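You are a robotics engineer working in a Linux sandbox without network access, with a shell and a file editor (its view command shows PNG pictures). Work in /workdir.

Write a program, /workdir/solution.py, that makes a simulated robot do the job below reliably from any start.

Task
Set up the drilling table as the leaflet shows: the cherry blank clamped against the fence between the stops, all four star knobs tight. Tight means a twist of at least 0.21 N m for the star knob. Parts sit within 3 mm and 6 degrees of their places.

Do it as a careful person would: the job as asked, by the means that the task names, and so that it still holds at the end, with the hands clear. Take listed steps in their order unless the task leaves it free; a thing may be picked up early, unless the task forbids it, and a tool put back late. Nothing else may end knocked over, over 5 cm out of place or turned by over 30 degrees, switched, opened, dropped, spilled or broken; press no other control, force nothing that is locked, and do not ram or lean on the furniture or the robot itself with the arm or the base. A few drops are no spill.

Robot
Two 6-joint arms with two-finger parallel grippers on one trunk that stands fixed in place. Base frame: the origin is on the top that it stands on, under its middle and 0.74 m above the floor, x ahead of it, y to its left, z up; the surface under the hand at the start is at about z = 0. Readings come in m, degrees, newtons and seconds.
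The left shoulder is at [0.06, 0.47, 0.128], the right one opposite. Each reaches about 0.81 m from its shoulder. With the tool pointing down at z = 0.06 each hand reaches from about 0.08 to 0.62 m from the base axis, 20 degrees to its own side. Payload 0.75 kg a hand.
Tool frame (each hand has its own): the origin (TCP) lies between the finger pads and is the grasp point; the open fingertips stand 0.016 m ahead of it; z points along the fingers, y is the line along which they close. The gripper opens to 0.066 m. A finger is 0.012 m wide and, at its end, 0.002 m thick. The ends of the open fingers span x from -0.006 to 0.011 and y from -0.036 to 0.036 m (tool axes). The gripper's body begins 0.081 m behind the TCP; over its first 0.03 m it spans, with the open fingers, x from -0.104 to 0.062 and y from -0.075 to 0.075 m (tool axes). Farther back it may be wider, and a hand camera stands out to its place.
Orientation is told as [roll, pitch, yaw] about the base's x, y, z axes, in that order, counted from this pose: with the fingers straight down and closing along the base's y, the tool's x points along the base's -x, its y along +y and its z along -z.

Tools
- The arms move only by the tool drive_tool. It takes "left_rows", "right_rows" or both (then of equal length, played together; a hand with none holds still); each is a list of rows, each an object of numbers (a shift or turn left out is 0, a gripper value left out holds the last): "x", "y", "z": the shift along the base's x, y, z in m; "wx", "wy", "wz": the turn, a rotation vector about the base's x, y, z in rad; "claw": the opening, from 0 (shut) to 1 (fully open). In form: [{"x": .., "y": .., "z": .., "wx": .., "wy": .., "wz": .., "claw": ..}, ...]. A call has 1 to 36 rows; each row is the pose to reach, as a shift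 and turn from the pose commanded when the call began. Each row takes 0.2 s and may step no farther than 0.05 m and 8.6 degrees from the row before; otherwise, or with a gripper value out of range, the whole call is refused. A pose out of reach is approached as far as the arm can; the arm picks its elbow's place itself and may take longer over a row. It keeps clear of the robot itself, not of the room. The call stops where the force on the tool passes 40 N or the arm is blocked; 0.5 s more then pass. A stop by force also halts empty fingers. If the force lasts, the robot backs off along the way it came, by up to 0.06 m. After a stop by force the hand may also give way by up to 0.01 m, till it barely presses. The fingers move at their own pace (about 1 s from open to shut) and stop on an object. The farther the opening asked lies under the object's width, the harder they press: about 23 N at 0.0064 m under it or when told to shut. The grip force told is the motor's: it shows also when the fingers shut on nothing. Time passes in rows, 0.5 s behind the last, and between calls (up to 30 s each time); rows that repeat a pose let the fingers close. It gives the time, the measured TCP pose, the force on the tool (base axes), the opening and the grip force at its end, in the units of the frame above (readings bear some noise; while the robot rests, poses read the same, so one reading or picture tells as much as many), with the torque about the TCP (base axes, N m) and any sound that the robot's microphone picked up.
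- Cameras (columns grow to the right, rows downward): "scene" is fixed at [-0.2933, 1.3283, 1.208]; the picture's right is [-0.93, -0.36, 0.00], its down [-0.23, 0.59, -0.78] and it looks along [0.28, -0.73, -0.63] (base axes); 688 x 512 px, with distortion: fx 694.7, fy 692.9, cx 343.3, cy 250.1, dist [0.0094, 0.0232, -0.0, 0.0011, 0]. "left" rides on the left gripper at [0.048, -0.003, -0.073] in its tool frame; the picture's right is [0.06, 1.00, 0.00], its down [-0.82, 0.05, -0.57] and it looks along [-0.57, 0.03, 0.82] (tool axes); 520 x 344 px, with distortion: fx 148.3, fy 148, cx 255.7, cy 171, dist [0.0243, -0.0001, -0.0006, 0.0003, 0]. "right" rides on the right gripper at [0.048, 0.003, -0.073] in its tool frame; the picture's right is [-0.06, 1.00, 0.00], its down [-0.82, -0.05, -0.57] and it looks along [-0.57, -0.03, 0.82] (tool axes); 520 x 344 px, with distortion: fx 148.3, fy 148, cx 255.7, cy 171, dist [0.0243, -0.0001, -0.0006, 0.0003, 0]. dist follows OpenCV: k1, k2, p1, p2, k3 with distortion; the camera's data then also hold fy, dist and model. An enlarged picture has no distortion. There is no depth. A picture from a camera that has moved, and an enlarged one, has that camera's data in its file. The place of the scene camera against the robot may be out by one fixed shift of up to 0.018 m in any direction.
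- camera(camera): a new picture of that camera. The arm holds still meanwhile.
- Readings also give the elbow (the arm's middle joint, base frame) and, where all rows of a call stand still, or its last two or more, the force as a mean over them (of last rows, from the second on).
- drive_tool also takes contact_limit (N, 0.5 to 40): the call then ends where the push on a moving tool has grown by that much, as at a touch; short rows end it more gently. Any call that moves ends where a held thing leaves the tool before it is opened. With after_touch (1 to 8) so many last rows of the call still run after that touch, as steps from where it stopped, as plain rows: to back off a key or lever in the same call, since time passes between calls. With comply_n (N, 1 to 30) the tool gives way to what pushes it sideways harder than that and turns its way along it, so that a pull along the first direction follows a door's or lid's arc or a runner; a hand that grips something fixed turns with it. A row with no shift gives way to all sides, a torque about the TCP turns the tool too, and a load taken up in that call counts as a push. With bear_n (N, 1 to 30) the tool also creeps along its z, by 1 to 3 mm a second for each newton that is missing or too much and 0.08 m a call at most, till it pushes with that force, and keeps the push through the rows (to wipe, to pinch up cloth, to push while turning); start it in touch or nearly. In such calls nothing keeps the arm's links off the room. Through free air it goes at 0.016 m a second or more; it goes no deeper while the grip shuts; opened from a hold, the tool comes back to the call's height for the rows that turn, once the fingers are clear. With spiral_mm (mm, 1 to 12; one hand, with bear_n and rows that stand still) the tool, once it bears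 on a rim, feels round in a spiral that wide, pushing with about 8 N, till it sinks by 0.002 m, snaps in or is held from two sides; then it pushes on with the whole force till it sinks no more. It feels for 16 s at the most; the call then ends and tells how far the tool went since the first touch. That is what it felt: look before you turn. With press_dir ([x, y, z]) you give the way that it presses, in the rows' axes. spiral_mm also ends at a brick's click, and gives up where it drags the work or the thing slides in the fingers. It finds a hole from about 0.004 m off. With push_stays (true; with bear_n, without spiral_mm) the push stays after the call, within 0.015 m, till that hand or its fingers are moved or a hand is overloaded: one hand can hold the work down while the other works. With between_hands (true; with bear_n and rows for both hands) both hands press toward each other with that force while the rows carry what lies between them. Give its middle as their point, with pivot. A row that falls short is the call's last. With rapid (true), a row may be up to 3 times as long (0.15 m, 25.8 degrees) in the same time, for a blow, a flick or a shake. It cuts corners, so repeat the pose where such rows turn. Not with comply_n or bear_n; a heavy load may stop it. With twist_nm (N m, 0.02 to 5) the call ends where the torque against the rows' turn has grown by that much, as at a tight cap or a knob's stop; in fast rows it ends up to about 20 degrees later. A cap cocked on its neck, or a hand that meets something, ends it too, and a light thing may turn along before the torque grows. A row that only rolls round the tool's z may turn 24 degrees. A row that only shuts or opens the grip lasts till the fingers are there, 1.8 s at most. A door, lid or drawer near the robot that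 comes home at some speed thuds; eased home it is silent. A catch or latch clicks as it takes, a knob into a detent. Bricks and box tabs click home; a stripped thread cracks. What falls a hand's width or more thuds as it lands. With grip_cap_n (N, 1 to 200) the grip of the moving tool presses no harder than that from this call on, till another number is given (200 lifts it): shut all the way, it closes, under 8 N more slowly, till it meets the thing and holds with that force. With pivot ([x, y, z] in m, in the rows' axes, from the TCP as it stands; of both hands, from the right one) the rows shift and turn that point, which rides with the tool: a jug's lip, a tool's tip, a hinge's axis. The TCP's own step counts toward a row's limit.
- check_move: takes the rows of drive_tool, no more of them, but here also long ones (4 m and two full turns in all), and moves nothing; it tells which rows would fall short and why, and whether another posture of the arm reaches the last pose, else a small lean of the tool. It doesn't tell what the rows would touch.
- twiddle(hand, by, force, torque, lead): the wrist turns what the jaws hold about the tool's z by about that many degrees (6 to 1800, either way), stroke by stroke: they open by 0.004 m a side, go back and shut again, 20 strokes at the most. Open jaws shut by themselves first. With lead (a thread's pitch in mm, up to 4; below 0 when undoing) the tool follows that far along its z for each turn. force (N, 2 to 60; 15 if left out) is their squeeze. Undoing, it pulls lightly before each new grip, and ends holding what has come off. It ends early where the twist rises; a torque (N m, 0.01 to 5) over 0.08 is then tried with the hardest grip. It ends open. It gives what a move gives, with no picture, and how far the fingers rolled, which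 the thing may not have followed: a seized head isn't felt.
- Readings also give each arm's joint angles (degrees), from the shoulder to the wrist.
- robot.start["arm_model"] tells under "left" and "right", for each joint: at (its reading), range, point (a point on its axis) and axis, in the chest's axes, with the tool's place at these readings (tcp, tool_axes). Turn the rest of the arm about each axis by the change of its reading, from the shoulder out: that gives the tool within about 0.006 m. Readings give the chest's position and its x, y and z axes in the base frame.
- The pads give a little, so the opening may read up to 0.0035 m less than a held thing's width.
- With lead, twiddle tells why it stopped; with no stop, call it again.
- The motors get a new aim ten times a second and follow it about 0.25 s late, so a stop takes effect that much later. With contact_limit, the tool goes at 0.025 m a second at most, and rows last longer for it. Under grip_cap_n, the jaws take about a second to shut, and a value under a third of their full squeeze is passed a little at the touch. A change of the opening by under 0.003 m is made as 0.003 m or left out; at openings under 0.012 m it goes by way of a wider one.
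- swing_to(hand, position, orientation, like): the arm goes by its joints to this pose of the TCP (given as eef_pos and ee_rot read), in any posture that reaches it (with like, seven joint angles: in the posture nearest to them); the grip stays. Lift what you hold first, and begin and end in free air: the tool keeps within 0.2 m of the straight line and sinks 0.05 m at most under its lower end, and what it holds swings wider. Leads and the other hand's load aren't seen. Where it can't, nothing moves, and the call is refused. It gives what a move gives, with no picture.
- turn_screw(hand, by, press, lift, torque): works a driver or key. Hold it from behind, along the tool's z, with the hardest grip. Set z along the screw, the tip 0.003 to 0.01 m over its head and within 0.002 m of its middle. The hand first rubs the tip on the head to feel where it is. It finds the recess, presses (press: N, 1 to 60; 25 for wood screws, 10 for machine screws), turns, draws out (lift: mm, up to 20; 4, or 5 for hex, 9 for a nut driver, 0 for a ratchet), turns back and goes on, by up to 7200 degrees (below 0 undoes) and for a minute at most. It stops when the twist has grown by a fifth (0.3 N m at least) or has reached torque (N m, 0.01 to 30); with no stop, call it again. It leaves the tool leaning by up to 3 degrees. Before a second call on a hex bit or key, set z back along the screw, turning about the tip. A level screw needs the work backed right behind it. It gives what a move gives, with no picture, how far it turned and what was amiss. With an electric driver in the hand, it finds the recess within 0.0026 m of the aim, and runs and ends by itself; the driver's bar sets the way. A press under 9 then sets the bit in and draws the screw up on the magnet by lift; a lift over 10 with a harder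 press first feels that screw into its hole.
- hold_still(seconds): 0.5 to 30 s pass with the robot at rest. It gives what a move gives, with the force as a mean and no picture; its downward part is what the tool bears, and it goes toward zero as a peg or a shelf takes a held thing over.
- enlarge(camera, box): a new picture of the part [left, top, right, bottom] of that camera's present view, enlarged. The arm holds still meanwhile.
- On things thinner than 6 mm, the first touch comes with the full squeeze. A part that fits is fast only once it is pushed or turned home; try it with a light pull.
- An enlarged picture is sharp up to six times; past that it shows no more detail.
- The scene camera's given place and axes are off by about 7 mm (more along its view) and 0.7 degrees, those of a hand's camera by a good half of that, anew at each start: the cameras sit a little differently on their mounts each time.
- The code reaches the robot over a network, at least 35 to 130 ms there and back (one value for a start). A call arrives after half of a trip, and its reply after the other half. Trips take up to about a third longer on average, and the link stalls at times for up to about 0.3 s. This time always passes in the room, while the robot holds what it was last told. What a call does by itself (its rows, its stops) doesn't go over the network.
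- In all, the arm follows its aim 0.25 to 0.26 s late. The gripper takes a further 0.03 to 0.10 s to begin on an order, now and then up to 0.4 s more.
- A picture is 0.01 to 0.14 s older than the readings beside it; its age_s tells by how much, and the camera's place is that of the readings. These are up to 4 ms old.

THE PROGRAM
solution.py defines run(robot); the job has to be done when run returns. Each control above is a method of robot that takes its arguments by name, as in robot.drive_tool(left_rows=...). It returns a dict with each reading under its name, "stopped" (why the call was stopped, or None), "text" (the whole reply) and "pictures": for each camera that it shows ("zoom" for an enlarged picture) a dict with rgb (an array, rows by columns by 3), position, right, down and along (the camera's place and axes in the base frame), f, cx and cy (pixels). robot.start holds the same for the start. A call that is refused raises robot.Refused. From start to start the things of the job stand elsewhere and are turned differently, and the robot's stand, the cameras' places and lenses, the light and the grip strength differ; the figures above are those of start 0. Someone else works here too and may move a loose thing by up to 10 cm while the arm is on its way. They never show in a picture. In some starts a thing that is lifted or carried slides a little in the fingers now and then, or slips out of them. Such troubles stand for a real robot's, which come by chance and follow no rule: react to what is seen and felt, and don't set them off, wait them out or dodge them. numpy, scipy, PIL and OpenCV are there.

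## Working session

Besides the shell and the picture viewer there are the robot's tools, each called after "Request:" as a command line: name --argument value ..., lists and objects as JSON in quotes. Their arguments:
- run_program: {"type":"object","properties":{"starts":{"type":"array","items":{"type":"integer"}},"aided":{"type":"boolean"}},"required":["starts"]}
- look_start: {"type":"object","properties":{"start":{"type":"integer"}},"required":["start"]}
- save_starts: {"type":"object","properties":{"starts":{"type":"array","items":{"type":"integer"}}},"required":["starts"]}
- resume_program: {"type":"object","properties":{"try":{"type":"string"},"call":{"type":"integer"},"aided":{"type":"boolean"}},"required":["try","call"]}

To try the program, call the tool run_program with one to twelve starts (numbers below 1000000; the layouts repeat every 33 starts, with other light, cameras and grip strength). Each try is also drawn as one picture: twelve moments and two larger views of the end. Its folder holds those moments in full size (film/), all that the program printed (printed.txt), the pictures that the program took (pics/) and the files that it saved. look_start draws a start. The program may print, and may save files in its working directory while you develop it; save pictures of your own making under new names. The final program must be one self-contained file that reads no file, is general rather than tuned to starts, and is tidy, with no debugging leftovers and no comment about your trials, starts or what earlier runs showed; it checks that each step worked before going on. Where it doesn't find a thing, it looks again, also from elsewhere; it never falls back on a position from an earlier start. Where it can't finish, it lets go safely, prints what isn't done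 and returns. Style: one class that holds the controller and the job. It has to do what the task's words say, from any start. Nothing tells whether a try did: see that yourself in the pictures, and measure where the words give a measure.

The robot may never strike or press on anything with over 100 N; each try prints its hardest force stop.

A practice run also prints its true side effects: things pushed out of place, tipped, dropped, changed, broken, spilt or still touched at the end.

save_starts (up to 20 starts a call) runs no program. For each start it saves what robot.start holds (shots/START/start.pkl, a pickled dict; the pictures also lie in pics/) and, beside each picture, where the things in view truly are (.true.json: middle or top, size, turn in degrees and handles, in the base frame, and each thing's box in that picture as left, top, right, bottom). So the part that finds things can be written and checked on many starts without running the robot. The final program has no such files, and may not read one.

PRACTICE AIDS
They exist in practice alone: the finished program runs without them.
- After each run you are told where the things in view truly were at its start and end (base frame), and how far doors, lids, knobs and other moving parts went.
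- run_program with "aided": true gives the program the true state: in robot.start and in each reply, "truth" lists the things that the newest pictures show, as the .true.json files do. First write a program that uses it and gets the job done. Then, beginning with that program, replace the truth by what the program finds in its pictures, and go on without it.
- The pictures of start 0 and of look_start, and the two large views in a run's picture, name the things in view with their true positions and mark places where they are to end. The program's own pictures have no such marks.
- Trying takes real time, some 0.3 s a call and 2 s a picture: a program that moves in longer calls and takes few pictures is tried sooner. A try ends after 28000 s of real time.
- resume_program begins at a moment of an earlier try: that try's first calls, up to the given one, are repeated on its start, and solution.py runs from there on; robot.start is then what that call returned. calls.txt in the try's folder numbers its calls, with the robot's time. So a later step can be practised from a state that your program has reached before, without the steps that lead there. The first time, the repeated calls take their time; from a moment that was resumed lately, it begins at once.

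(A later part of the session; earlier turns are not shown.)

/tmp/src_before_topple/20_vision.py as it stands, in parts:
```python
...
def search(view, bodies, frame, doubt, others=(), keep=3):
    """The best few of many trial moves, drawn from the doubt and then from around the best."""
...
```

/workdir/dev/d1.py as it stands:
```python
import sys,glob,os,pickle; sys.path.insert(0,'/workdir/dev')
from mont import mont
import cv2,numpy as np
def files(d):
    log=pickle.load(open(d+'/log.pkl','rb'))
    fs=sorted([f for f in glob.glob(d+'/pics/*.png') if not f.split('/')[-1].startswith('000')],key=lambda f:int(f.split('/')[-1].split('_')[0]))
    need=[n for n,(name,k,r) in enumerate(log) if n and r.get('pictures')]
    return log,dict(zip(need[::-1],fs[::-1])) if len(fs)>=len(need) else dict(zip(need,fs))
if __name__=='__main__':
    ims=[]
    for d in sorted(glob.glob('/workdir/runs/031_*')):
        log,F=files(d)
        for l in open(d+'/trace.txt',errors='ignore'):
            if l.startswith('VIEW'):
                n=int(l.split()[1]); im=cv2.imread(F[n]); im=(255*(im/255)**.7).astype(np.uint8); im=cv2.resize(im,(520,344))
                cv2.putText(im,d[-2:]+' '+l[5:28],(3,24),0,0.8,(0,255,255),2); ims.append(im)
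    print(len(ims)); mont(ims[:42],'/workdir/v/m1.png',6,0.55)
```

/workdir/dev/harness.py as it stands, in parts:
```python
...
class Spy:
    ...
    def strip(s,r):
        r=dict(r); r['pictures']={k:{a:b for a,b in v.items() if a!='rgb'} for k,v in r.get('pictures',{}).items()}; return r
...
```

```bash
cd /workdir; cat src/60_knob.py; cat dev/tr.sh dev/trace.py dev/harness.py dev/x8.py dev/x11.py
```

```text
    # ------------------------------------------------------------ tightening

    def choose_stroke(self, knob, seat):
        """The arm, its pose at the knob, and how far it can swing round the knob to either side."""
        others, points, strokes = self.things(knob) + [(STAND, np.eye(4))], hand_points(KNOB_OPENING), []
        middle = carry(seat, 15 * MM * Z)
        for arm in self.arms:
            bearing = np.arctan2(*(middle - arm.shoulder)[1::-1])
            for tilt in np.array([0, 12, 18, 24, 30, 36, 42]) * DEG:
                tool, worst = tool_pose(middle, bearing, tilt) @ shift(z=-8 * MM), 0.0
                for swing in np.arange(0, 61 if tilt else 121, 15):
                    worst = max(worst, *(effort(arm, turn(Z, side * swing * DEG, middle) @ tool, 4 * MM, points, others)
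                                         for side in (-1, 1)))
                    if swing and swing % 30 == 0 and worst < np.inf:
                        strokes.append(Record(cost=worst + 180 / swing, arm=arm, tool=tool, swing=swing * DEG))
        return min(strokes, key=lambda stroke: stroke.cost, default=None)

    def twist(self, arm, axis, angle, stride, torque):
        """Turns the gripped knob clockwise about an axis in the tool's frame, till it resists with this torque."""
        tool = self.pose(arm)
        poses = [raised(turn(Z, -step, carry(tool, axis)), -PITCH * step / (2 * np.pi)) @ tool
                 for step in np.linspace(0, angle, int(angle / stride) + 2)[1:]]
        return self.follow(arm, poses, touching=True, twist_nm=torque)

    def screw(self, knob, seat):
        """Turns a knob down its stud, stroke by stroke, and tightens it; tells whether it is down and tight."""
        stroke = self.choose_stroke(knob, seat)
        if stroke is None or not self.travel(stroke.arm, withdrawn(stroke.tool, 40 * MM), opening=KNOB_OPENING):
            return False
        arm, middle, notch = stroke.arm, seat[:3, 3], 2 * np.pi / KNOB.symmetry
        if not self.examine(arm, knob):
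            return False
        self.settle(arm, withdrawn(stroke.tool, 25 * MM), 1.2 * MM)
        self.straight(arm, stroke.tool, 6 * MM)
        axis = carry(inverse(stroke.tool), middle)
        phase, seated, tight = heading(knob.pose @ inverse(stroke.tool @ DOWN)) + notch / 2, False, False
        for _ in range(60):
            reach = min(stroke.swing + 10 * DEG, notch / 2 + 10 * DEG if seated else np.inf)
            now, start = heading(self.pose(arm) @ inverse(stroke.tool)), reach - (reach - phase) % notch
            tools = [turn(Z, angle, middle) @ stroke.tool for angle in np.linspace(now, start, int(abs(start - now) / (7.5 * DEG)) + 2)]
            self.follow(arm, tools[1:])
            if norm(gap(self.pose(arm), tools[-1])[:3] * (1, 1, 0.4)) > 1.6 * MM:
                self.settle(arm, tools[-1], 1.4 * MM)
            self.claw(arm, 0.0)
            width = arm.opening
            if not 26 * MM < width < 41 * MM:
                break
            if seated:
                tight = not self.twist(arm, axis, 22 * DEG, 1.2 * DEG, TIGHT) or arm.opening > width + 0.8 * MM
                seated = False
            else:
                seated = not self.twist(arm, axis, start + stroke.swing, 6 * DEG, TIGHT / 2)
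            phase, held = heading(self.pose(arm) @ inverse(stroke.tool)), arm.opening > 26 * MM
            self.claw(arm, KNOB_OPENING)
            if tight or not held:
                break
        self.straight(arm, withdrawn(self.pose(arm), 35 * MM), opening=KNOB_OPENING)
        return self.examine(arm, knob) and tight and held and gap(seat, knob.pose)[2] < 4.5 * MM

    def fit_knob(self, x, y, z):
        seat = self.table @ shift(x * MM, y * MM, z * MM)
        start = make_seat(KNOB, raised(seat, THREAD), 6.3)
        start.poses = [start.poses[0] @ turn(Z, angle * DEG) for angle in range(0, 360, 15)]
        knob = self.install(start)
        if not any(self.screw(knob, seat) for _ in range(3)):
            raise Unfinished("a star knob is not tight")

    # ------------------------------------------------------------ sliding the blank home

    def push(self, part, start, distance, opening):
        """Pushes a part with the fingertips along the x axis of start, which lies on its side; gives the arm."""
        others, points, ways = self.things(part) + [(STAND, np.eye(4))], hand_points(opening), []
        for arm in self.arms:
            for yaw, tilt in [(0, tilt) for tilt in range(0, 49, 6)] + [(180, -tilt) for tilt in range(0, 49, 6)]:
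                tool = tool_pose((0, 0, 7 * MM), yaw * DEG, tilt * DEG) @ shift(*-PAD)
                edge = carry(tool, finger_model(opening).points)
                tool = start @ shift(-edge[edge[:, 2] < part.model.top * MM, 0].max()) @ tool
                poses = [shift(*start[:3, 0] * step) @ tool for step in (-7 * MM, distance)]
                ways.append((max(effort(arm, pose, 25 * MM, points, others) for pose in poses), arm, tool))
        cost, arm, tool = min(ways, key=lambda way: way[0])
        way = start[:3, 0]
        behind = shift(*-way * 7 * MM) @ tool
        if cost == np.inf or not self.travel(arm, raised(behind, 30 * MM), opening=opening):
            raise Unfinished(f"the {part.model.name} is out of reach")
        self.sight_table(arm, [self.picture(arm)])
        self.settle(arm, raised(behind, 18 * MM), 1.5 * MM)
        self.straight(arm, behind, 6 * MM)
        done = -7 * MM
        while done < distance - 0.5 * MM:
            before = done
            self.straight(arm, shift(*way * min(done + 4 * MM, distance + 1 * MM)) @ tool, 2 * MM, touching=True)
            done = gap(tool, self.pose(arm))[:3] @ way
            if done - before < 0.8 * MM:
                break
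        back = shift(*-way * 6 * MM) @ self.pose(arm)
        self.follow(arm, line(self.pose(arm), back, 3 * MM) + line(back, raised(back, 40 * MM), 10 * MM))
        part.pose = shift(*way * max(done, 0)) @ part.pose
        return arm

    def blank_home(self):
        """Where the blank belongs: against the fence, midway between the stops."""
        fence = self.fitted(FENCE)[0].pose
        sideways = np.mean([carry(inverse(fence), stop.pose[:3, 3])[1] for stop in self.fitted(STOP)])
        return fence @ shift(-FENCE.corners[:, 0].max() - BLANK.corners[:, 0].max(), sideways)

    def lies_home(self, blank):
        miss = inverse(self.blank_home()) @ blank.pose
        return miss[0, 3] - abs(wrap(heading(miss), np.pi)) * BLANK.corners[:, 1].max() > -2 * MM

    def slide_home(self, blank):
        """Pushes the blank in between the stops till it is seen to lie against the fence."""
        home, (half_x, half_y, _) = self.blank_home(), BLANK.corners.max(0)
        for _ in range(4):
            short = -(inverse(home) @ blank.pose)[0, 3]
            arm = self.push(blank, home @ shift(-short - half_x), short + 3 * MM, FULL_OPENING)
            for pose in (blank.pose, *(blank.pose @ turn(Z, yaw * DEG) for yaw in (-4, 4))):
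                blank.pose = pose
                if self.examine(arm, blank):
                    break
            else:
                self.look_over(blank, self.examine)
            if self.lies_home(blank):
                return
            miss = inverse(home) @ blank.pose
            skew = wrap(heading(miss), np.pi)
            if abs(skew) > 1.2 * DEG:     # a corner has caught on a stop
                side = np.sign(skew)
                end = home @ flat(*miss[:2, 3], skew) @ flat(-4 * MM, side * half_y, -side * np.pi / 2)
                self.examine(self.push(blank, end, max(side * miss[1, 3], 0) + 1.5 * MM, 0.0), blank)
        raise Unfinished("the blank does not lie against the fence")

    # ------------------------------------------------------------ the leaflet's steps

    def seat(self, model, x, y, z, entry):
        return make_seat(model, self.table @ shift(x * MM, y * MM, z * MM), entry)

    def fitted(self, model):
        return [part for part in self.parts if part.model is model and part.fitted]

    def prepare(self):
        for arm in self.arms:
            if not (self.find_table(arm) and self.calibrate(arm)):
                raise Unfinished("the drilling table was not found")
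        self.survey()

    def fit_insert(self):
        self.install(self.seat(INSERT, 20, 0, TOP - 18, 18))

    def fit_fence(self):
        seat = self.seat(FENCE, REAR, 0, TOP, REAR_TIP - TOP)
        self.install(seat).pose = seat.poses[0]

    def tighten_fence(self):
        for y in both(TRACK):
            self.fit_knob(REAR, y, TOP + FENCE.top)
        self.examine(self.busy, self.fitted(FENCE)[0], doubt_of((0.6, 0.6, 0.02), (0.01, 0.01, 0.4)))     # its play on the studs
        self.landmarks = self.fitted(FENCE)

    def fit_stops(self):
        for y in both(PIN):
            self.install(make_seat(STOP, self.fitted(FENCE)[0].pose @ shift(y=y * MM), FENCE.top))

    def fit_blank(self):
        """The blank is set down ahead of the stops, where the fingers have room, and slid from there."""
        self.slide_home(self.install(make_seat(BLANK, self.blank_home() @ shift(-27 * MM))))

    def fit_risers(self):
        for y in both(TRACK):
            self.install(self.seat(RISER, FRONT, y, TOP - 5, FRONT_TIP - TOP + 5))

    def fit_clamps(self):
        for y in both(TRACK):
            self.install(self.seat(CLAMP, FRONT, y, TOP + BLANK.top, FRONT_TIP - TOP - BLANK.top))

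    def tighten_clamps(self):
        blank = self.fitted(BLANK)[0]
        if self.look_over(blank, self.examine) and not self.lies_home(blank):
            self.slide_home(blank)
        for y in both(TRACK):
            self.fit_knob(FRONT, y, TOP + BLANK.top + CLAMP.top)

    def check_result(self):
        blank = self.fitted(BLANK)[0]
        if not (self.look_over(blank, self.examine) and self.lies_home(blank)):
            raise Unfinished("the clamped blank is not seen to lie against the fence")

    def stand_down(self):
        """Sets down whatever is still held and takes the hands away."""
        for arm in self.arms:
            if arm.held:
                self.put_back(arm)
        if self.busy:
            self.send(self.busy, [self.busy.command], max(self.busy.opening, KNOB_OPENING))
            self.park(self.busy)

    def work(self):
        steps = {"find the table and the parts": self.prepare, "fit the backer insert": self.fit_insert,
                 "fit the fence": self.fit_fence, "tighten the fence's knobs": self.tighten_fence,
                 "fit the stops": self.fit_stops, "lay the blank against the fence": self.fit_blank,
                 "fit the risers": self.fit_risers, "fit the hold-down arms": self.fit_clamps,
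                 "tighten the arms' knobs": self.tighten_clamps, "check the result": self.check_result}
        try:
            for name in list(steps):
                steps[name]()
                del steps[name]
            print("The drilling table is set up.")
        except (Unfinished, ValueError, self.robot.Refused) as trouble:
            print(f"Stopped: {trouble}. Not done: {'; '.join(steps)}.")
        self.stand_down()


def run(robot):
    DrillingTableJob(robot).work()
#!/bin/sh
# tr.sh RUN lo hi : trace lines between calls
awk -v lo=$2 -v hi=$3 '{n=$2+0; if (n>=lo && n<=hi) print}' /workdir/runs/$1/trace.txt | sed -e 's/stopped in row [0-9]* ([a-z]* hand): //; s/; the commanded pose is now the measured one//; s/^ *//' | cut -c1-130 | grep -a -v -E "${4:-^$}"
OUT=open('trace.txt','w')
def T(*a): print(*a,file=OUT,flush=True)
def v6(g): return ' '.join('%.1f'%x for x in np.asarray(g)/np.r_[[MM]*3,[DEG]*3])
def instrument(job,spy):
    spy.job=job
    g=globals(); m0=g['match']; depth=[0]
    def match(views,bodies,frame,doubt,others=(),*a,**k):
        f=m0(views,bodies,frame,doubt,others,*a,**k)
        if not getattr(job,'quiet',0): T(' '*depth[0]+'m',len(spy.log)-1,getattr(bodies[0][0],'name','fingers'),'%.2f'%f.share,f.count,v6(to_vector(inverse(frame)@f.move@frame)))
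        return f
    g['match']=match; i0=g['identify']; last=[None]
    def identify(*a,**k): last[0]=i0(*a,**k); return last[0]
    g['identify']=identify
    def wrap_(name,quiet=False,post=None):
        if not hasattr(job,name): return
        f=getattr(job,name)
        def w(*a,**k):
            n=len(spy.log); job.quiet=getattr(job,'quiet',0)+quiet; depth[0]+=1
            try: r=f(*a,**k)
            finally: job.quiet-=quiet; depth[0]-=1
            if not job.quiet: T(' '*depth[0]+name,'%d-%d'%(n,len(spy.log)-1),post(r,*a,**k) if post else r if isinstance(r,(bool,np.bool_,type(None))) else '..')
            return r
        setattr(job,name,w)
    s0=job.send
    def send(arm,*a,**k):
        r=s0(arm,*a,**k); R=job.readings
        if R['stopped'] or R.get('heard') or not r: T(' '*depth[0]+'EVENT',len(spy.log)-1,arm.name,R['stopped'],R.get('heard'),[k for k in R if 'reach' in k],'held',arm.held and arm.held.model.name,v6(to_vector(job.pose(arm)))[:20])
        return r
    job.send=send
    def tb(p): return v6(to_vector(inverse(job.table)@p))
    def mv(r,arm,goal,*a,**k):
        R=job.readings; goal=goal[-1] if isinstance(goal,list) else goal
        return '%s %s z%.1f err %s F %s'%(r,arm.name[0],goal[2,3]/MM,v6(gap(goal,job.pose(arm))),np.round(R[arm.name+'_force']).astype(int).tolist())
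    def pl(r,seat,*a):
        if r is None: return 'none'
        t=r.take.tool
        return '%s cost %.1f %s at %s slant %.0f via %s'%(seat.model.name,r.cost,r.take.arm.name,(t[:3,3]/MM).round().tolist(),np.degrees(np.arccos(-t[2,2]*0.999999)),None if r.via is None else ((r.via[:3,3]/MM).round().tolist(),round(lean(r.via)/DEG)))
    for n in ('find_fingers','find_table','calibrate','park'): wrap_(n,True)
    wrap_('survey',True,lambda r,*a,**k:[p.model.name.split()[-1]+('@%.0f'%(lean(p.pose)/DEG) if lean(p.pose)>8*DEG else '') for p in job.parts if not p.fitted])
    wrap_('examine',True,lambda r,arm,p,*a,**k:'%s %s %.2f %s'%(r,p.model.name,last[0].share,tb(p.pose)))
    wrap_('recognise',True,lambda r,arm,p:'%s %s lean %.0f at %s'%(r,p.model.name,lean(p.pose)/DEG,(carry(p.pose,p.model.middle)/MM).round()))
    wrap_('follow',post=mv); wrap_('travel',post=mv); wrap_('plan',post=pl)
    wrap_('claw',post=lambda r,arm,o:'%.1f -> %.1f %s N'%(o/MM,arm.opening/MM,job.readings[arm.name+'_finger_force']))
    wrap_('check_grip',post=lambda r,arm,*a,**k:'%s %s'%(r,tb(job.held_pose(arm))))
    wrap_('lower',post=lambda r,arm,goal,level:'%s level %.1f miss %s'%(r,level/MM,v6(gap(goal,job.held_pose(arm)))))
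    wrap_('twist',post=lambda r,arm,axis,angle,stride,tq:'%s %.0f by %.1f tq %.2f now %.1f M %s op %.1f'%(r,angle/DEG,stride/DEG,tq,heading(job.pose(arm)@DOWN)/DEG,job.readings[arm.name+'_moment'],arm.opening/MM))
    wrap_('choose_stroke',post=lambda r,*a:r and '%s cost %.1f swing %.0f slant %.0f'%(r.arm.name,r.cost,r.swing/DEG,np.degrees(np.arccos(-r.tool[2,2]*0.999999))))
    wrap_('install',post=lambda r,seat:'INSTALLED %s %s'%(r.model.name,tb(r.pose)))
    for n in ('pick','approach','sink','feel','let_go','put_back','deliver','screw','push','slide_home','look_over','lies_home','find_again'): wrap_(n)
    wrap_('allows',post=lambda r,arm,path,o:'%s %s'%(r,v6(to_vector(true_pose(arm,path[-1])))))


# ---- development harness
import pickle, time, traceback, io, base64, zlib
def _models(): return {k:v for k,v in globals().items() if isinstance(v,Record) and hasattr(v,'solids')}
def snap(job):
    ids={id(v):k for k,v in dict(_models(),Record=Record).items()}; f=io.BytesIO(); p=pickle.Pickler(f); p.persistent_id=lambda o:ids.get(id(o))
    p.dump({k:v for k,v in vars(job).items() if k not in ('robot','readings','quiet') and not callable(v)}); return f.getvalue()
def restore(robot):
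    job=object.__new__(DrillingTableJob); u=pickle.Unpickler(io.BytesIO(zlib.decompress(base64.b64decode(STATE)))); u.persistent_load=dict(_models(),Record=Record).get
    vars(job).update(u.load()); job.robot=robot; job.readings=robot.start; return job
class Spy:
    def __init__(s, robot):
        s.robot=robot; s.Refused=robot.Refused; s.start=robot.start; s.log=[('start',{},s.strip(robot.start))]; s.job=None; s.snaps={}
    def strip(s,r):
        r=dict(r); r['pictures']={k:{a:b for a,b in v.items() if a!='rgb'} for k,v in r.get('pictures',{}).items()}; return r
    def __getattr__(s,name):
        f=getattr(s.robot,name)
        def g(**k):
            if s.job: s.snaps[len(s.log)-1]=snap(s.job)
            try: r=f(**k)
            except s.Refused as e:
                s.log.append((name,k,{'refused':str(e)})); raise
            s.log.append((name,k,s.strip(r))); return r
        return g
    def save(s):
        if s.job: s.snaps[len(s.log)-1]=snap(s.job)
        pickle.dump(s.log,open('log.pkl','wb')); open('snaps.z','wb').write(zlib.compress(pickle.dumps(s.snaps)))
def run(robot):
    spy=Spy(robot); t=time.process_time()
    try: experiment(spy)
    except Exception as e: print(type(e).__name__,e) if isinstance(e,Unfinished) else traceback.print_exc()
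    finally: spy.save(); print('cpu %.0f calls %d'%(time.process_time()-t,len(spy.log)))
def experiment(robot):
    job=DrillingTableJob(robot); instrument(job,robot)
    job.work()
def experiment(robot):
    job=DrillingTableJob(robot); instrument(job,robot)
    rng=np.random.default_rng(int(abs(robot.start['left_eef_pos'][0])*1e7)+SEED); want=[False]
    t0=job.travel; i0=job.install; job.screw=lambda *a:True
    def travel(arm,goal,**k):
        if not (arm.held and want[0]): return t0(arm,goal,**k)
        path=job.route(arm,goal)
        if path is None: return t0(arm,goal,**k)
        want[0]=False; pts=hand_points(arm.opening,arm.grip,arm.held.model)
        ok=[i for i,q in enumerate(path) if i>3 and np.any(np.abs(carry(inverse(job.table),true_pose(arm,q)[:3,3])[:2])>(.13,.19))]
        n=ok[rng.integers(len(ok))] if ok and rng.random()<.85 else int(len(path)*rng.uniform(.3,.8))
        job.send(arm,lead(arm,path[:n])[:-5]); here=job.pose(arm)
        for _ in range(8):
            a=rng.uniform(0,6.3); tip=aloft(arm,moved(here,np.r_[0,0,0,np.cos(a),np.sin(a),0]*rng.uniform(25,45)*DEG),pts)
            if effort(arm,tip,0,pts,job.things(arm.held))<12: job.straight(arm,tip); break
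        job.send(arm,[arm.command],FULL_OPENING); job.send(arm,[arm.command],0.0)
        T('DROPPED',len(robot.log)-1,arm.held.model.name,(here[:3,3]/MM).round()); return False
    def install(seat):
        want[0]=rng.random()<RATE.get(seat.model.name.split()[-1],.6)
        try: return i0(seat)
        except Unfinished as e:
            T('GAVE UP',e); print('GAVE UP',e)
            if seat.model in (FENCE,BLANK): raise
            loose=[p for p in job.parts if p.model is seat.model and not p.fitted]
            part=Record(model=seat.model,pose=seat.poses[0],fitted=True); job.parts=[p for p in job.parts if p not in loose[:1]]+[part]; return part
    job.travel=travel; job.install=install
    job.work()
SEED=0; RATE={'knob':.5,'insert':.3,'fence':.7,'block':.7}
```

```bash
cd /workdir; sh dev/tr.sh 032_start0 250 440 | cut -c1-125 | grep -a -v "^follow" | head -120
```

```text
allows 276-276 True 280.0 -361.6 57.9 34.5 -145.6 9.0
plan 276-276 star knob cost 11.5 right at [280.0, -361.0, 21.0] slant 31 via None
travel 277-277 True r z57.9 err 0.2 -1.0 -1.3 -0.3 0.2 -0.1 F [1, 0, -2]
examine 278-279 True star knob 0.70 -128.5 -430.6 -0.2 0.6 0.6 115.0
claw 282-282 0.0 -> 32.1 23.0 N
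m 285 star knob 0.60 147 0.5 0.4 -0.7 -0.1 4.0 -0.1
check_grip 284-285 True -128.6 -430.5 36.3 -1.9 4.2 -4.9
pick 277-285 True
travel 286-287 True r z116.5 err 0.6 0.9 3.8 0.5 -0.2 -0.1 F [0, -1, -1]
m 289 drilling table 0.94 396 -0.5 0.5 -0.1 0.0 0.0 -0.0
m 289 star knob 0.73 157 -6.6 0.1 8.6 -0.5 3.4 -0.0
check_grip 288-289 True 69.6 -69.2 90.5 -5.3 -2.7 179.6
m 294 drilling table 0.93 391 -0.1 0.0 -0.2 -0.0 0.0 0.0
m 294 star knob 0.73 157 -0.1 -0.0 0.3 -0.3 -0.7 -0.2
check_grip 293-294 True 70.3 -70.0 92.0 -0.5 -1.0 -179.9
approach 286-296 ..
lower 297-300 False level 0.0 miss 0.9 0.6 3.4 0.3 -0.3 0.1
feel 301-301 None
lower 302-305 False level 0.0 miss 0.7 0.1 3.4 0.3 -0.3 0.1
m 307 drilling table 0.94 383 0.0 -0.1 -0.2 -0.1 0.0 0.0
m 307 star knob 0.72 157 0.0 -0.0 -0.0 0.0 -1.2 -0.2
check_grip 306-307 True 70.4 -70.2 85.4 -1.1 -0.6 -179.6
lower 310-312 False level 0.0 miss 0.6 -0.2 3.4 0.2 -0.2 -0.0
feel 313-313 None
lower 314-315 False level 0.0 miss 1.0 -0.1 3.2 0.3 -0.4 0.2
m 317 drilling table 0.94 386 -0.5 -0.0 -0.2 0.0 -0.1 0.1
m 317 star knob 0.76 156 0.1 -0.0 0.2 -0.1 -1.8 -0.2
check_grip 316-317 True 70.6 -69.7 85.3 -1.5 -1.1 -179.6
lower 320-322 False level 0.0 miss 0.3 0.8 3.3 0.3 -0.4 0.1
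feel 323-323 None
lower 324-325 False level 0.0 miss -0.2 0.5 3.3 0.3 -0.2 0.1
m 327 drilling table 0.95 388 -0.3 0.1 0.1 -0.1 0.1 0.0
m 327 star knob 0.76 156 0.2 0.1 0.3 0.0 -1.4 0.0
check_grip 326-327 True 69.8 -70.3 85.4 -1.7 -0.6 -179.8
lower 330-332 False level 0.0 miss -0.2 -0.9 3.2 -0.1 -0.0 -0.1
feel 333-333 None
lower 334-335 False level 0.0 miss -0.1 -0.7 3.1 0.1 -0.2 0.1
m 337 drilling table 0.95 385 -0.3 -0.0 -0.1 -0.0 -0.0 0.1
m 337 star knob 0.76 156 -0.2 -0.0 -0.2 0.1 -1.3 -0.1
check_grip 336-337 True 70.1 -70.1 85.2 -1.4 -0.8 -179.7
lower 341-343 False level 0.0 miss 1.4 -0.0 3.4 0.4 -0.7 0.1
feel 344-344 None
lower 345-346 False level 0.0 miss 0.9 -0.6 3.2 0.2 -0.4 0.0
m 348 drilling table 0.93 387 -1.1 0.6 -0.7 -0.1 -0.0 0.2
m 348 star knob 0.75 157 -0.0 0.1 -0.1 0.2 -1.1 0.3
check_grip 347-348 True 70.0 -69.8 85.3 -1.0 -0.1 -179.8
lower 351-353 False level 0.0 miss -0.3 1.5 3.1 0.3 -0.3 0.3
feel 354-354 None
lower 355-357 False level 0.0 miss -0.3 0.9 3.3 0.4 -0.3 0.2
m 359 drilling table 0.94 371 0.1 -0.0 -0.0 0.0 0.0 -0.1
m 359 star knob 0.76 157 0.1 0.0 0.1 0.2 -1.4 0.3
check_grip 358-359 True 70.3 -70.0 85.3 1.8 0.2 179.9
lower 362-363 False level 0.0 miss 0.8 -0.4 8.3 0.3 -0.3 0.0
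feel 364-364 None
lower 365-367 False level 0.0 miss 1.2 -1.0 3.3 -0.0 -0.4 0.3
m 369 drilling table 0.95 341 -1.2 0.1 -0.5 -0.1 -0.0 0.2
m 369 star knob 0.77 157 -0.4 0.1 -0.4 0.1 -4.8 0.2
check_grip 368-369 True 69.7 -70.0 86.0 -6.0 -3.6 -179.4
sink 297-371 False
travel 372-373 True r z58.5 err 0.1 0.7 -1.2 0.4 0.0 -0.2 F [1, 0, -3]
lower 374-379 True level 0.0 miss -0.3 0.1 2.4 -0.1 0.0 -0.1
claw 380-381 48.0 -> 47.8 0.0 N
let_go 380-382 None
put_back 372-382 None
examine 383-384 True star knob 0.70 -128.8 -431.0 0.3 -1.3 0.0 115.3
deliver 277-384 False
allows 385-385 True 279.3 -360.9 57.4 35.7 -153.0 8.7
plan 385-385 star knob cost 12.6 right at [280.0, -361.0, 20.0] slant 23 via None
travel 386-386 True r z57.4 err 0.7 -0.3 -0.5 0.1 0.2 0.2 F [3, 1, -3]
examine 387-388 True star knob 0.76 -128.4 -430.5 -3.9 0.1 1.2 -124.8
claw 391-391 0.0 -> 32.0 23.0 N
m 394 star knob 0.58 146 1.2 0.6 -3.3 0.4 0.2 -3.1
check_grip 393-394 True -128.5 -431.0 35.5 1.9 0.6 -1.6
pick 386-394 True
travel 395-396 True r z114.0 err 0.4 -0.5 -1.2 0.1 0.0 -0.2 F [1, 0, -1]
m 398 drilling table 0.93 385 -0.7 0.2 -0.4 -0.2 0.0 0.4
m 398 star knob 0.72 147 0.7 -0.1 -1.9 -0.1 -1.4 2.7
check_grip 397-398 True 70.6 -69.8 98.1 2.8 -0.4 177.6
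m 404 drilling table 0.94 364 0.2 -0.5 0.1 -0.0 0.0 -0.1
m 404 star knob 0.72 147 0.1 -0.0 -0.0 0.2 0.2 0.1
check_grip 403-404 True 69.9 -71.7 90.0 0.3 -0.3 179.9
approach 395-406 ..
lower 407-410 False level 0.0 miss 0.4 0.0 2.5 0.3 -0.3 0.2
feel 411-411 None
lower 412-413 True level 0.0 miss 0.4 -0.1 2.5 0.2 -0.2 0.1
m 415 drilling table 0.93 362 -0.4 0.2 -0.3 -0.1 -0.1 0.1
m 415 star knob 0.72 148 -0.3 -0.1 -0.1 -0.2 -2.6 0.3
check_grip 414-415 True 70.1 -70.0 84.4 3.1 1.6 179.8
sink 407-415 True
claw 416-416 48.0 -> 48.0 0.0 N
let_go 416-417 None
examine 418-419 True star knob 0.83 71.3 -70.0 86.7 -0.3 -2.1 -59.9
deliver 386-419 False
park 420-421 None
allows 422-422 True 464.8 2.6 145.5 36.8 144.1 -10.9
plan 420-422 star knob cost 9.0 left at [465.0, 2.0, 109.0] slant 32 via None
travel 423-423 True l z145.5 err -0.6 -2.9 -1.4 -0.3 0.1 0.1 F [10, -13, 4]
examine 424-425 True star knob 0.70 66.4 -72.0 83.8 0.4 0.2 59.3
claw 428-428 0.0 -> 32.0 22.6 N
m 431 drilling table 0.82 96 0.1 -3.9 -0.1 0.0 0.0 0.4
m 431 star knob 0.71 200 0.4 0.4 0.9 0.3 -0.8 0.0
check_grip 430-431 True 69.7 -69.9 114.9 -0.5 -0.3 -60.5
pick 423-431 True
travel 432-432 True l z120.6 err 1.2 1.4 -2.4 0.4 0.1 0.1 F [4, -5, 0]
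m 434 drilling table 0.82 138 0.3 -0.9 0.0 -0.2 0.0 0.3
m 434 star knob 0.69 209 1.9 -0.1 3.3 -0.1 -1.2 0.1
check_grip 433-434 True 72.0 -68.2 91.3 -0.1 -0.9 -74.7
m 440 drilling table 0.88 130 0.1 -0.7 -0.6 0.0 -0.1 0.0
m 440 star knob 0.69 209 0.0 -0.0 0.0 0.0 -0.0 -0.0
check_grip 439-440 True 70.6 -70.8 93.5 -0.1 -0.0 -74.8
approach 432-442 ..
deliver 423-454 True
```

```bash
cd /workdir; ls runs | tail -40 | tr '\n' ' '; echo; cat > dev/g1.py <<'EOF'
import re,sys,glob
for d in sorted(glob.glob('/workdir/runs/0[23]*')):
    if not re.search(r'0(26|30|32)_',d): continue
    try: L=open(d+'/trace.txt',errors='ignore').read().splitlines()
    except: continue
    out=[];last=None;kind=None;ex=None
    for i,l in enumerate(L):
        s=l.strip()
        if s.startswith('plan '): kind='knob' in s and 'via None' in s
        if kind and s.startswith('check_grip'): last=s.split()[5]
        if kind and s.startswith('sink'):
            ex=[x.split() for x in L[i:i+12] if x.strip().startswith('examine')]
            out.append('%s%s/%s'%(last,'' if 'True' in s else '!',ex[0][8] if ex else '?'))
    print(d.split('/')[-1],' '.join(out))
EOF
python3 dev/g1.py
```

```text
026_start11 026_start12 026_start14 026_start15 026_start2 026_start3 026_start33 026_start4 026_start6 026_start7 026_start8 027_start7 028_start7 029_start17 030_start39 030_start40 030_start42 030_start46 030_start49 030_start50 030_start52 030_start53 030_start54 030_start60 030_start63 030_start64 031_start0 031_start1 031_start10 031_start2 031_start3 031_start4 031_start5 031_start8 032_start0 032_start18 032_start2 032_start4 032_start8 032_start9 
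026_start10 83.4/84.1 82.3/82.8 74.2/75.4 73.4/73.9
026_start11 83.2/84.0 83.9/85.2 73.9/74.2 72.6/73.5
026_start12 83.0/84.2 83.0/84.8 74.3/74.6 72.9/73.5
026_start14 83.1/83.7 83.6/84.8 74.0/74.4 72.7/73.5
026_start15 83.1/83.5 83.9/84.8 74.4/74.6 73.0/73.6
026_start2 83.2/83.2 83.8/85.0 74.2/74.4 72.9/74.0
026_start3 83.1/83.4 84.2/84.0 74.2/74.2 72.8/73.3
026_start33 83.1/82.6 83.9/84.7 74.1/74.1 72.9/73.6
026_start4 83.3/84.0 82.9/83.2 73.9/74.6 73.1/73.5
026_start6 
026_start7 84.0/84.5 82.7/82.7 74.1/74.8
026_start8 83.1/83.6 83.9/84.9 74.3/74.3 72.9/73.4
030_start39 83.2/83.4 84.4/84.9 73.9/74.3 73.1/73.7
030_start40 83.7/84.9 83.0/83.5
030_start42 
030_start46 83.7/84.7 82.5/83.0 74.3/74.6 74.0/74.5
030_start49 83.1/83.7 84.1/84.2 74.0/74.6 73.0/73.8
030_start50 83.2/84.1 83.9/84.5 74.2/75.0 74.1/74.2
030_start52 83.8/84.6 82.4/83.0 74.1/75.1 73.6/74.3
030_start53 83.2/83.5 82.9/83.9 74.3/74.3 73.2/73.4
030_start54 84.0/84.3 82.8/83.3 74.6/75.3 74.8/75.9 74.5/74.9
030_start60 83.5/85.0 82.4/83.2 74.2/75.3 73.8/74.5
030_start63 83.3/82.7 82.7/83.0 74.3/74.5 73.2/73.7
030_start64 83.7/84.4 83.2/82.4 74.4/74.5 73.2/73.8
032_start0 86.0!/? 84.4/86.7 82.6/84.0 83.5/84.4 74.1/75.2 74.8/75.9 74.8/75.7 74.7/76.0 74.7/76.1 74.8/75.9 74.2/74.7
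032_start18 82.9/83.6 84.1/85.4 73.7/73.9 72.6/72.9
032_start2 
032_start4 83.5/84.2 83.9/85.3 73.8/74.6 72.7/73.6
032_start8 81.9/82.9 83.6/84.9 73.8/74.7 74.0/75.3
032_start9 84.0/84.2 82.3/83.1 73.6/74.7 73.4/74.0
```

```bash
cd /workdir; sh dev/tr.sh 032_start0 900 1010 | cut -c1-125 | grep -a -v "^follow" | head -60; echo ======; sh dev/tr.sh 032_start4 905 945 | cut -c1-125 | grep -a -v "^follow" | head -40
```

```text
park 911-912 None
allows 913-913 True 102.7 -26.1 75.1 5.5 178.9 0.0
plan 911-913 walnut riser cost 7.0 left at [103.0, -26.0, 28.0] slant 1 via None
travel 914-914 True l z75.1 err 0.7 -0.5 2.1 -0.1 0.1 -0.0 F [0, 3, 0]
examine 915-916 True walnut riser 0.60 -288.0 -90.2 1.0 -15.4 -14.2 84.6
claw 919-919 0.0 -> 39.6 22.9 N
m 922 walnut riser 0.35 355 -0.6 0.3 1.0 0.3 -1.6 0.4
m 922 walnut riser 0.35 354 -0.6 0.2 1.0 0.4 -1.6 0.5
check_grip 921-922 False -288.9 -89.3 36.5 14.7 -15.7 -93.5
claw 924-925 54.0 -> 53.6 0.1 N
travel 927-927 True l z90.2 err 1.2 0.3 -0.5 -0.0 -0.4 -0.0 F [1, -2, 0]
recognise 928-929 True walnut riser lean 18 at [103. -30.  15.]
look_over 927-929 True
find_again 927-929 None
pick 914-929 False
deliver 914-929 False
park 930-930 None
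allows 931-931 True 337.6 -472.1 73.5 -173.9 -38.2 -10.4
plan 930-931 walnut riser cost 7.6 right at [338.0, -472.0, 27.0] slant 7 via None
travel 932-933 True r z73.5 err -0.1 0.0 0.5 -0.0 0.2 0.1 F [1, 0, -2]
examine 934-935 True walnut riser 0.83 -59.1 -536.4 1.6 -12.0 -18.7 112.2
claw 938-938 0.0 -> 39.6 22.8 N
m 941 walnut riser 0.74 378 0.1 0.3 -0.2 -0.1 -0.2 -0.0
check_grip 940-941 True -58.9 -537.4 37.0 -12.3 -18.6 112.3
pick 932-941 True
travel 942-943 True r z114.7 err 0.7 0.9 -1.2 -0.1 0.0 0.0 F [-3, -5, -4]
m 945 drilling table 0.92 470 -0.7 0.0 -0.3 0.0 -0.1 0.3
m 945 walnut riser 0.75 379 0.1 0.0 -0.1 -0.0 0.2 -0.0
check_grip 944-945 True -44.2 -70.0 85.7 -0.4 -0.0 0.3
m 948 drilling table 0.90 478 0.2 0.3 -0.1 0.0 -0.0 0.0
m 948 walnut riser 0.74 379 0.2 -0.0 -0.2 -0.0 0.1 -0.0
check_grip 947-948 True -44.9 -70.5 83.0 0.0 -0.1 0.0
approach 942-949 ..
lower 950-951 True level 48.4 miss -0.3 -0.6 46.1 -0.2 0.0 -0.0
m 953 drilling table 0.90 473 -0.1 0.0 0.0 -0.1 0.0 -0.0
m 953 walnut riser 0.55 377 2.2 -0.8 -2.8 -0.6 2.0 -0.4
check_grip 952-953 True -44.5 -74.0 73.5 -2.1 0.5 0.5
lower 954-961 False level 0.0 miss 1.6 -1.9 6.2 0.0 -0.1 0.1
feel 962-962 None
lower 963-963 True level 0.0 miss 1.7 -1.9 2.1 -0.2 -0.0 0.1
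m 965 drilling table 0.74 325 -0.2 0.1 0.3 0.1 0.2 0.0
m 965 walnut riser 0.75 331 -1.9 0.8 2.4 0.1 0.2 0.1
check_grip 964-965 True -44.1 -69.8 25.4 -0.2 0.0 -0.0
sink 950-965 True
claw 966-967 49.0 -> 49.7 0.1 N
let_go 966-968 None
examine 969-970 True walnut riser 0.89 -44.8 -69.8 25.3 0.1 -0.0 -0.0
deliver 932-970 True
park 971-971 None
allows 972-972 True 104.2 -29.5 73.2 -5.8 -179.7 0.8
plan 971-972 walnut riser cost 5.8 left at [104.0, -30.0, 27.0] slant 1 via None
travel 973-973 True l z73.2 err -0.7 1.6 0.4 0.1 0.3 -0.2 F [-1, 2, -2]
examine 974-975 True walnut riser 0.58 -287.9 -93.5 0.9 15.0 -16.2 -93.5
claw 978-978 0.0 -> 39.6 23.1 N
m 981 walnut riser 0.24 354 -1.0 0.1 -0.4 -0.0 -2.1 0.1
m 981 walnut riser 0.24 354 -1.0 0.1 -0.4 0.0 -2.1 0.1
check_grip 980-981 False -289.7 -93.6 33.4 15.0 -16.1 -93.6
claw 983-983 54.0 -> 53.6 0.1 N
travel 985-985 True l z90.1 err 1.1 -0.2 0.5 -0.1 -0.2 0.0 F [2, -12, 2]
recognise 986-987 True walnut riser lean 18 at [103. -31.  15.]
======
examine 905-906 True walnut riser 0.55 35.5 -429.7 -0.5 0.0 0.4 6.1
claw 909-909 0.0 -> 37.4 32.8 N
m 912 walnut riser 0.36 527 0.2 0.4 0.3 -0.4 0.2 -0.2
m 912 walnut riser 0.36 527 0.2 0.4 0.3 -0.5 0.2 -0.2
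check_grip 911-912 True 35.2 -429.2 35.2 0.6 0.3 6.1
travel 913-913 True r z115.0 err 0.1 0.3 -0.8 -0.2 -0.1 0.1 F [1, 0, -1]
m 915 drilling table 0.90 266 -1.6 0.1 0.1 -0.0 0.1 -0.2
m 915 walnut riser 0.48 528 0.0 0.0 -0.1 0.0 -0.1 0.0
m 915 walnut riser 0.48 528 0.0 0.0 -0.1 0.0 -0.1 0.0
check_grip 914-915 True -46.5 -69.8 86.7 -0.2 -0.2 -0.1
m 918 drilling table 0.89 255 0.2 0.4 0.4 -0.1 0.2 -0.0
m 918 walnut riser 0.48 528 0.0 -0.0 0.0 -0.0 -0.0 -0.0
m 918 walnut riser 0.48 528 0.0 -0.0 0.0 -0.0 -0.0 -0.0
check_grip 917-918 True -45.1 -70.6 82.9 -0.1 -0.0 -0.1
approach 913-919 ..
lower 920-921 True level 48.4 miss 0.0 -0.5 46.9 0.0 -0.0 0.0
m 923 drilling table 0.89 233 0.1 -0.2 -0.2 0.1 0.0 0.0
m 923 walnut riser 0.47 528 0.0 -0.0 -0.0 0.0 0.0 0.0
m 923 walnut riser 0.47 528 0.0 -0.0 -0.0 0.0 0.0 0.0
check_grip 922-923 True -44.8 -70.3 71.7 0.1 0.0 0.0
lower 924-930 True level 0.0 miss 0.3 0.6 2.3 0.4 -0.2 0.1
m 932 drilling table 0.61 259 -0.2 0.1 -0.4 -0.1 0.1 -0.1
m 932 walnut riser 0.33 499 0.0 0.0 -0.0 -0.0 -0.0 0.0
m 932 walnut riser 0.33 499 0.0 0.0 -0.0 -0.0 -0.0 0.0
check_grip 931-932 False -44.9 -69.6 26.9 0.3 -0.3 0.0
sink 920-932 False
travel 933-933 True r z56.9 err 1.0 -1.2 -0.5 0.1 -0.1 -0.0 F [7, 1, 0]
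lower 934-938 True level 0.0 miss 0.1 0.6 0.4 0.0 -0.0 -0.0
claw 939-940 47.0 -> 47.6 0.0 N
let_go 939-941 None
put_back 933-941 None
examine 942-943 True walnut riser 0.58 35.7 -429.5 -0.2 0.0 0.2 6.0
allows 944-944 True 429.5 -372.1 68.1 -8.2 168.0 0.9
plan 944-944 walnut riser cost 6.6 right at [430.0, -372.0, 27.0] slant 12 via None
travel 945-945 True r z68.1 err -1.4 -0.1 0.2 0.0 0.2 0.3 F [-2, -1, -2]
pick 945-953 True
deliver 945-978 True
```

```bash
cd /workdir; cat dev/d2.py dev/st.py dev/ed.py dev/ds.sh dev/sum.sh
```

```text
# offline test of the recognition of toppled parts on the drop runs
import sys; sys.path.insert(0,'/workdir/dev')
from st import *
from d1 import files
from mont import mont
from replay import drawer
import time
NAMES={'maple fence':FENCE,'cherry rail blank':BLANK,'stop block':STOP,'hold-down arm':CLAMP,'backer insert':INSERT,'walnut riser':RISER,'star knob':KNOB}
def old_state(run,call):
    job=state(run,call); job.upset=set(); return job
def view_at(run,log,F,call,wide=None):
    job=old_state(run,call-1); name,k,r=log[call]; c=list(r['pictures'])[0]; arm=job.arms[k['camera']=='right']
    pic=dict(r['pictures'][c],rgb=cv2.imread(F[call])[:,:,::-1].copy())
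    v=make_view(pic,job.eye(arm) if wide is None else wide.pose,arm.balance); v.masks=job.masks(arm); return v
def truth(log,n0):
    things={}
    for _,_,r in log[n0:]:
        tr=r.get('truth') or []
        for t in (tr if isinstance(tr,list) else [x for v in tr.values() for x in v]):
            if t['name'] in NAMES and not any(norm(np.subtract(t['centre'],c))<.004 for _,c in things): things[t['name'],tuple(t['centre'])]=t
    return list(things.values())
def load(run):
    d='/workdir/runs/'+run; log,F=files(d); L=open(d+'/trace.txt',errors='ignore').read().split('\n')
    n0,n1=[int(l.split()[1]) for l in L if l.startswith(('SURVEY','CLOSE'))]
    return log,F,n0,n1,[int(l.split()[1]) for l in L if l.startswith('VIEW')]
if __name__=='__main__':
  for run in sys.argv[1:]:
    log,F,n0,n1,closes=load(run)
    views=[view_at(run,log,F,n) for n in range(n0+1,n1+1) if log[n][0]=='camera']
    job=old_state(run,n1); job.parts=[p for p in job.parts if p.fitted]; T_=truth(log,n0+2)
    for v in views: hide(v,v.masks+job.things())
    for model,number in KIT:
        if model is RACK: continue
        t=time.time(); S=job.sightings(views,model,model.lyings,number+4,[]); kept=[]
        for p in S:
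            if all(norm((carry(p,model.middle)-carry(q,model.middle))[:2])>.02 for q in kept): kept.append(p)
        s=''
        for tt in T_:
            if NAMES[tt['name']] is model:
                ds=[norm((carry(p,model.middle)-tt['centre'])[:2]) for p in kept]; i=int(np.argmin(np.maximum(ds,.028))) if ds else -1
                s+=' [%d/%d '%(tt['tilt'],tt['centre'][2]*1000)+('#%d d%.0f tilt %.0f]'%(i,ds[i]/MM,lean(kept[i])/DEG) if ds and ds[i]<.03 else 'MISSED %s]'%tt['centre'])
        print(run[9:],model.name,len(kept),'%.0fs'%(time.time()-t),s,flush=True)
import sys,glob,pickle,os,zlib,base64
os.chdir('/tmp')
ns={'__name__':'x'}; exec(compile(''.join(open(f).read() for f in sorted(glob.glob('/workdir/src/*.py'))+['/workdir/dev/harness.py','/workdir/dev/trace.py']),'src','exec'),ns); globals().update({k:v for k,v in ns.items() if k!='__name__'})
np.set_printoptions(linewidth=200,suppress=True,precision=2)
def state(run,call):
    d='/workdir/runs/'+run; s=pickle.loads(zlib.decompress(open(d+'/snaps.z','rb').read()))[call]
    ns['STATE']=base64.b64encode(zlib.compress(s)); log=pickle.load(open(d+'/log.pkl','rb'))
    return restore(Record(start=log[call][2]))
def sub(path, old, new, count=1):
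    path='/workdir/src/'+path; s=open(path).read()
    assert old in s, (path, old[:60])
    open(path,'w').write(s.replace(old,new,count))
def between(path, a, b, new):
    path='/workdir/src/'+path; s=open(path).read(); i=s.index(a); j=s.index(b,i) if b else len(s)
    open(path,'w').write(s[:i]+new+s[j:])
#!/bin/sh
# short story of a drop run
for d in "$@"; do echo "== $d"; grep -a -E "DROPPED|GAVE|EVENT|survey|plan |recognise|INSTALLED|(pick|sink|deliver|examine|check_grip|approach|look_over) [0-9-]+ (False|None)" /workdir/runs/$d/trace.txt | sed -e 's/stopped in row [0-9]* ([a-z]* hand): //; s/; the commanded pose is now the measured one//; s/^ *//; s/\.0\b//g; s/^install \([0-9-]*\) INSTALLED \([a-z -]*\).*/OK \2/; s/^survey \([0-9-]*\).*[ \[].\([a-z]*@[0-9]*\).*/survey \1 \2/; s/^survey \([0-9-]*\) \[.*/survey \1/' | tr -d "'," | grep -v -E "^approach" | cut -c1-110; done
#!/bin/sh
for d in "$@"; do printf "%s: feel %s tq %s | " $d $(grep -a -c "feel " /workdir/runs/$d/trace.txt) $(grep -a -c "torque grew" /workdir/runs/$d/trace.txt); echo; grep -a -E "EVENT|survey|plan .*none|(pick|sink|deliver|screw|examine|check_grip|approach|find_fingers|find_table|calibrate) [0-9-]+ (False|None)|put_back|travel [0-9-]+ False|drilling table 0\.[0-5]|restore|right_up" /workdir/runs/$d/trace.txt | grep -a -v -E "torque grew|survey 4[0-9]-.*'fence', 'blank', 'block', 'block', 'arm', 'arm', 'insert', 'riser', 'riser', 'knob', 'knob', 'knob', 'knob'" | sed -e 's/stopped in row [0-9]* ([a-z]* hand): //; s/; the commanded pose is now the measured one//; s/^ */  /' | tr -d "'," | cut -c1-130; done
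```

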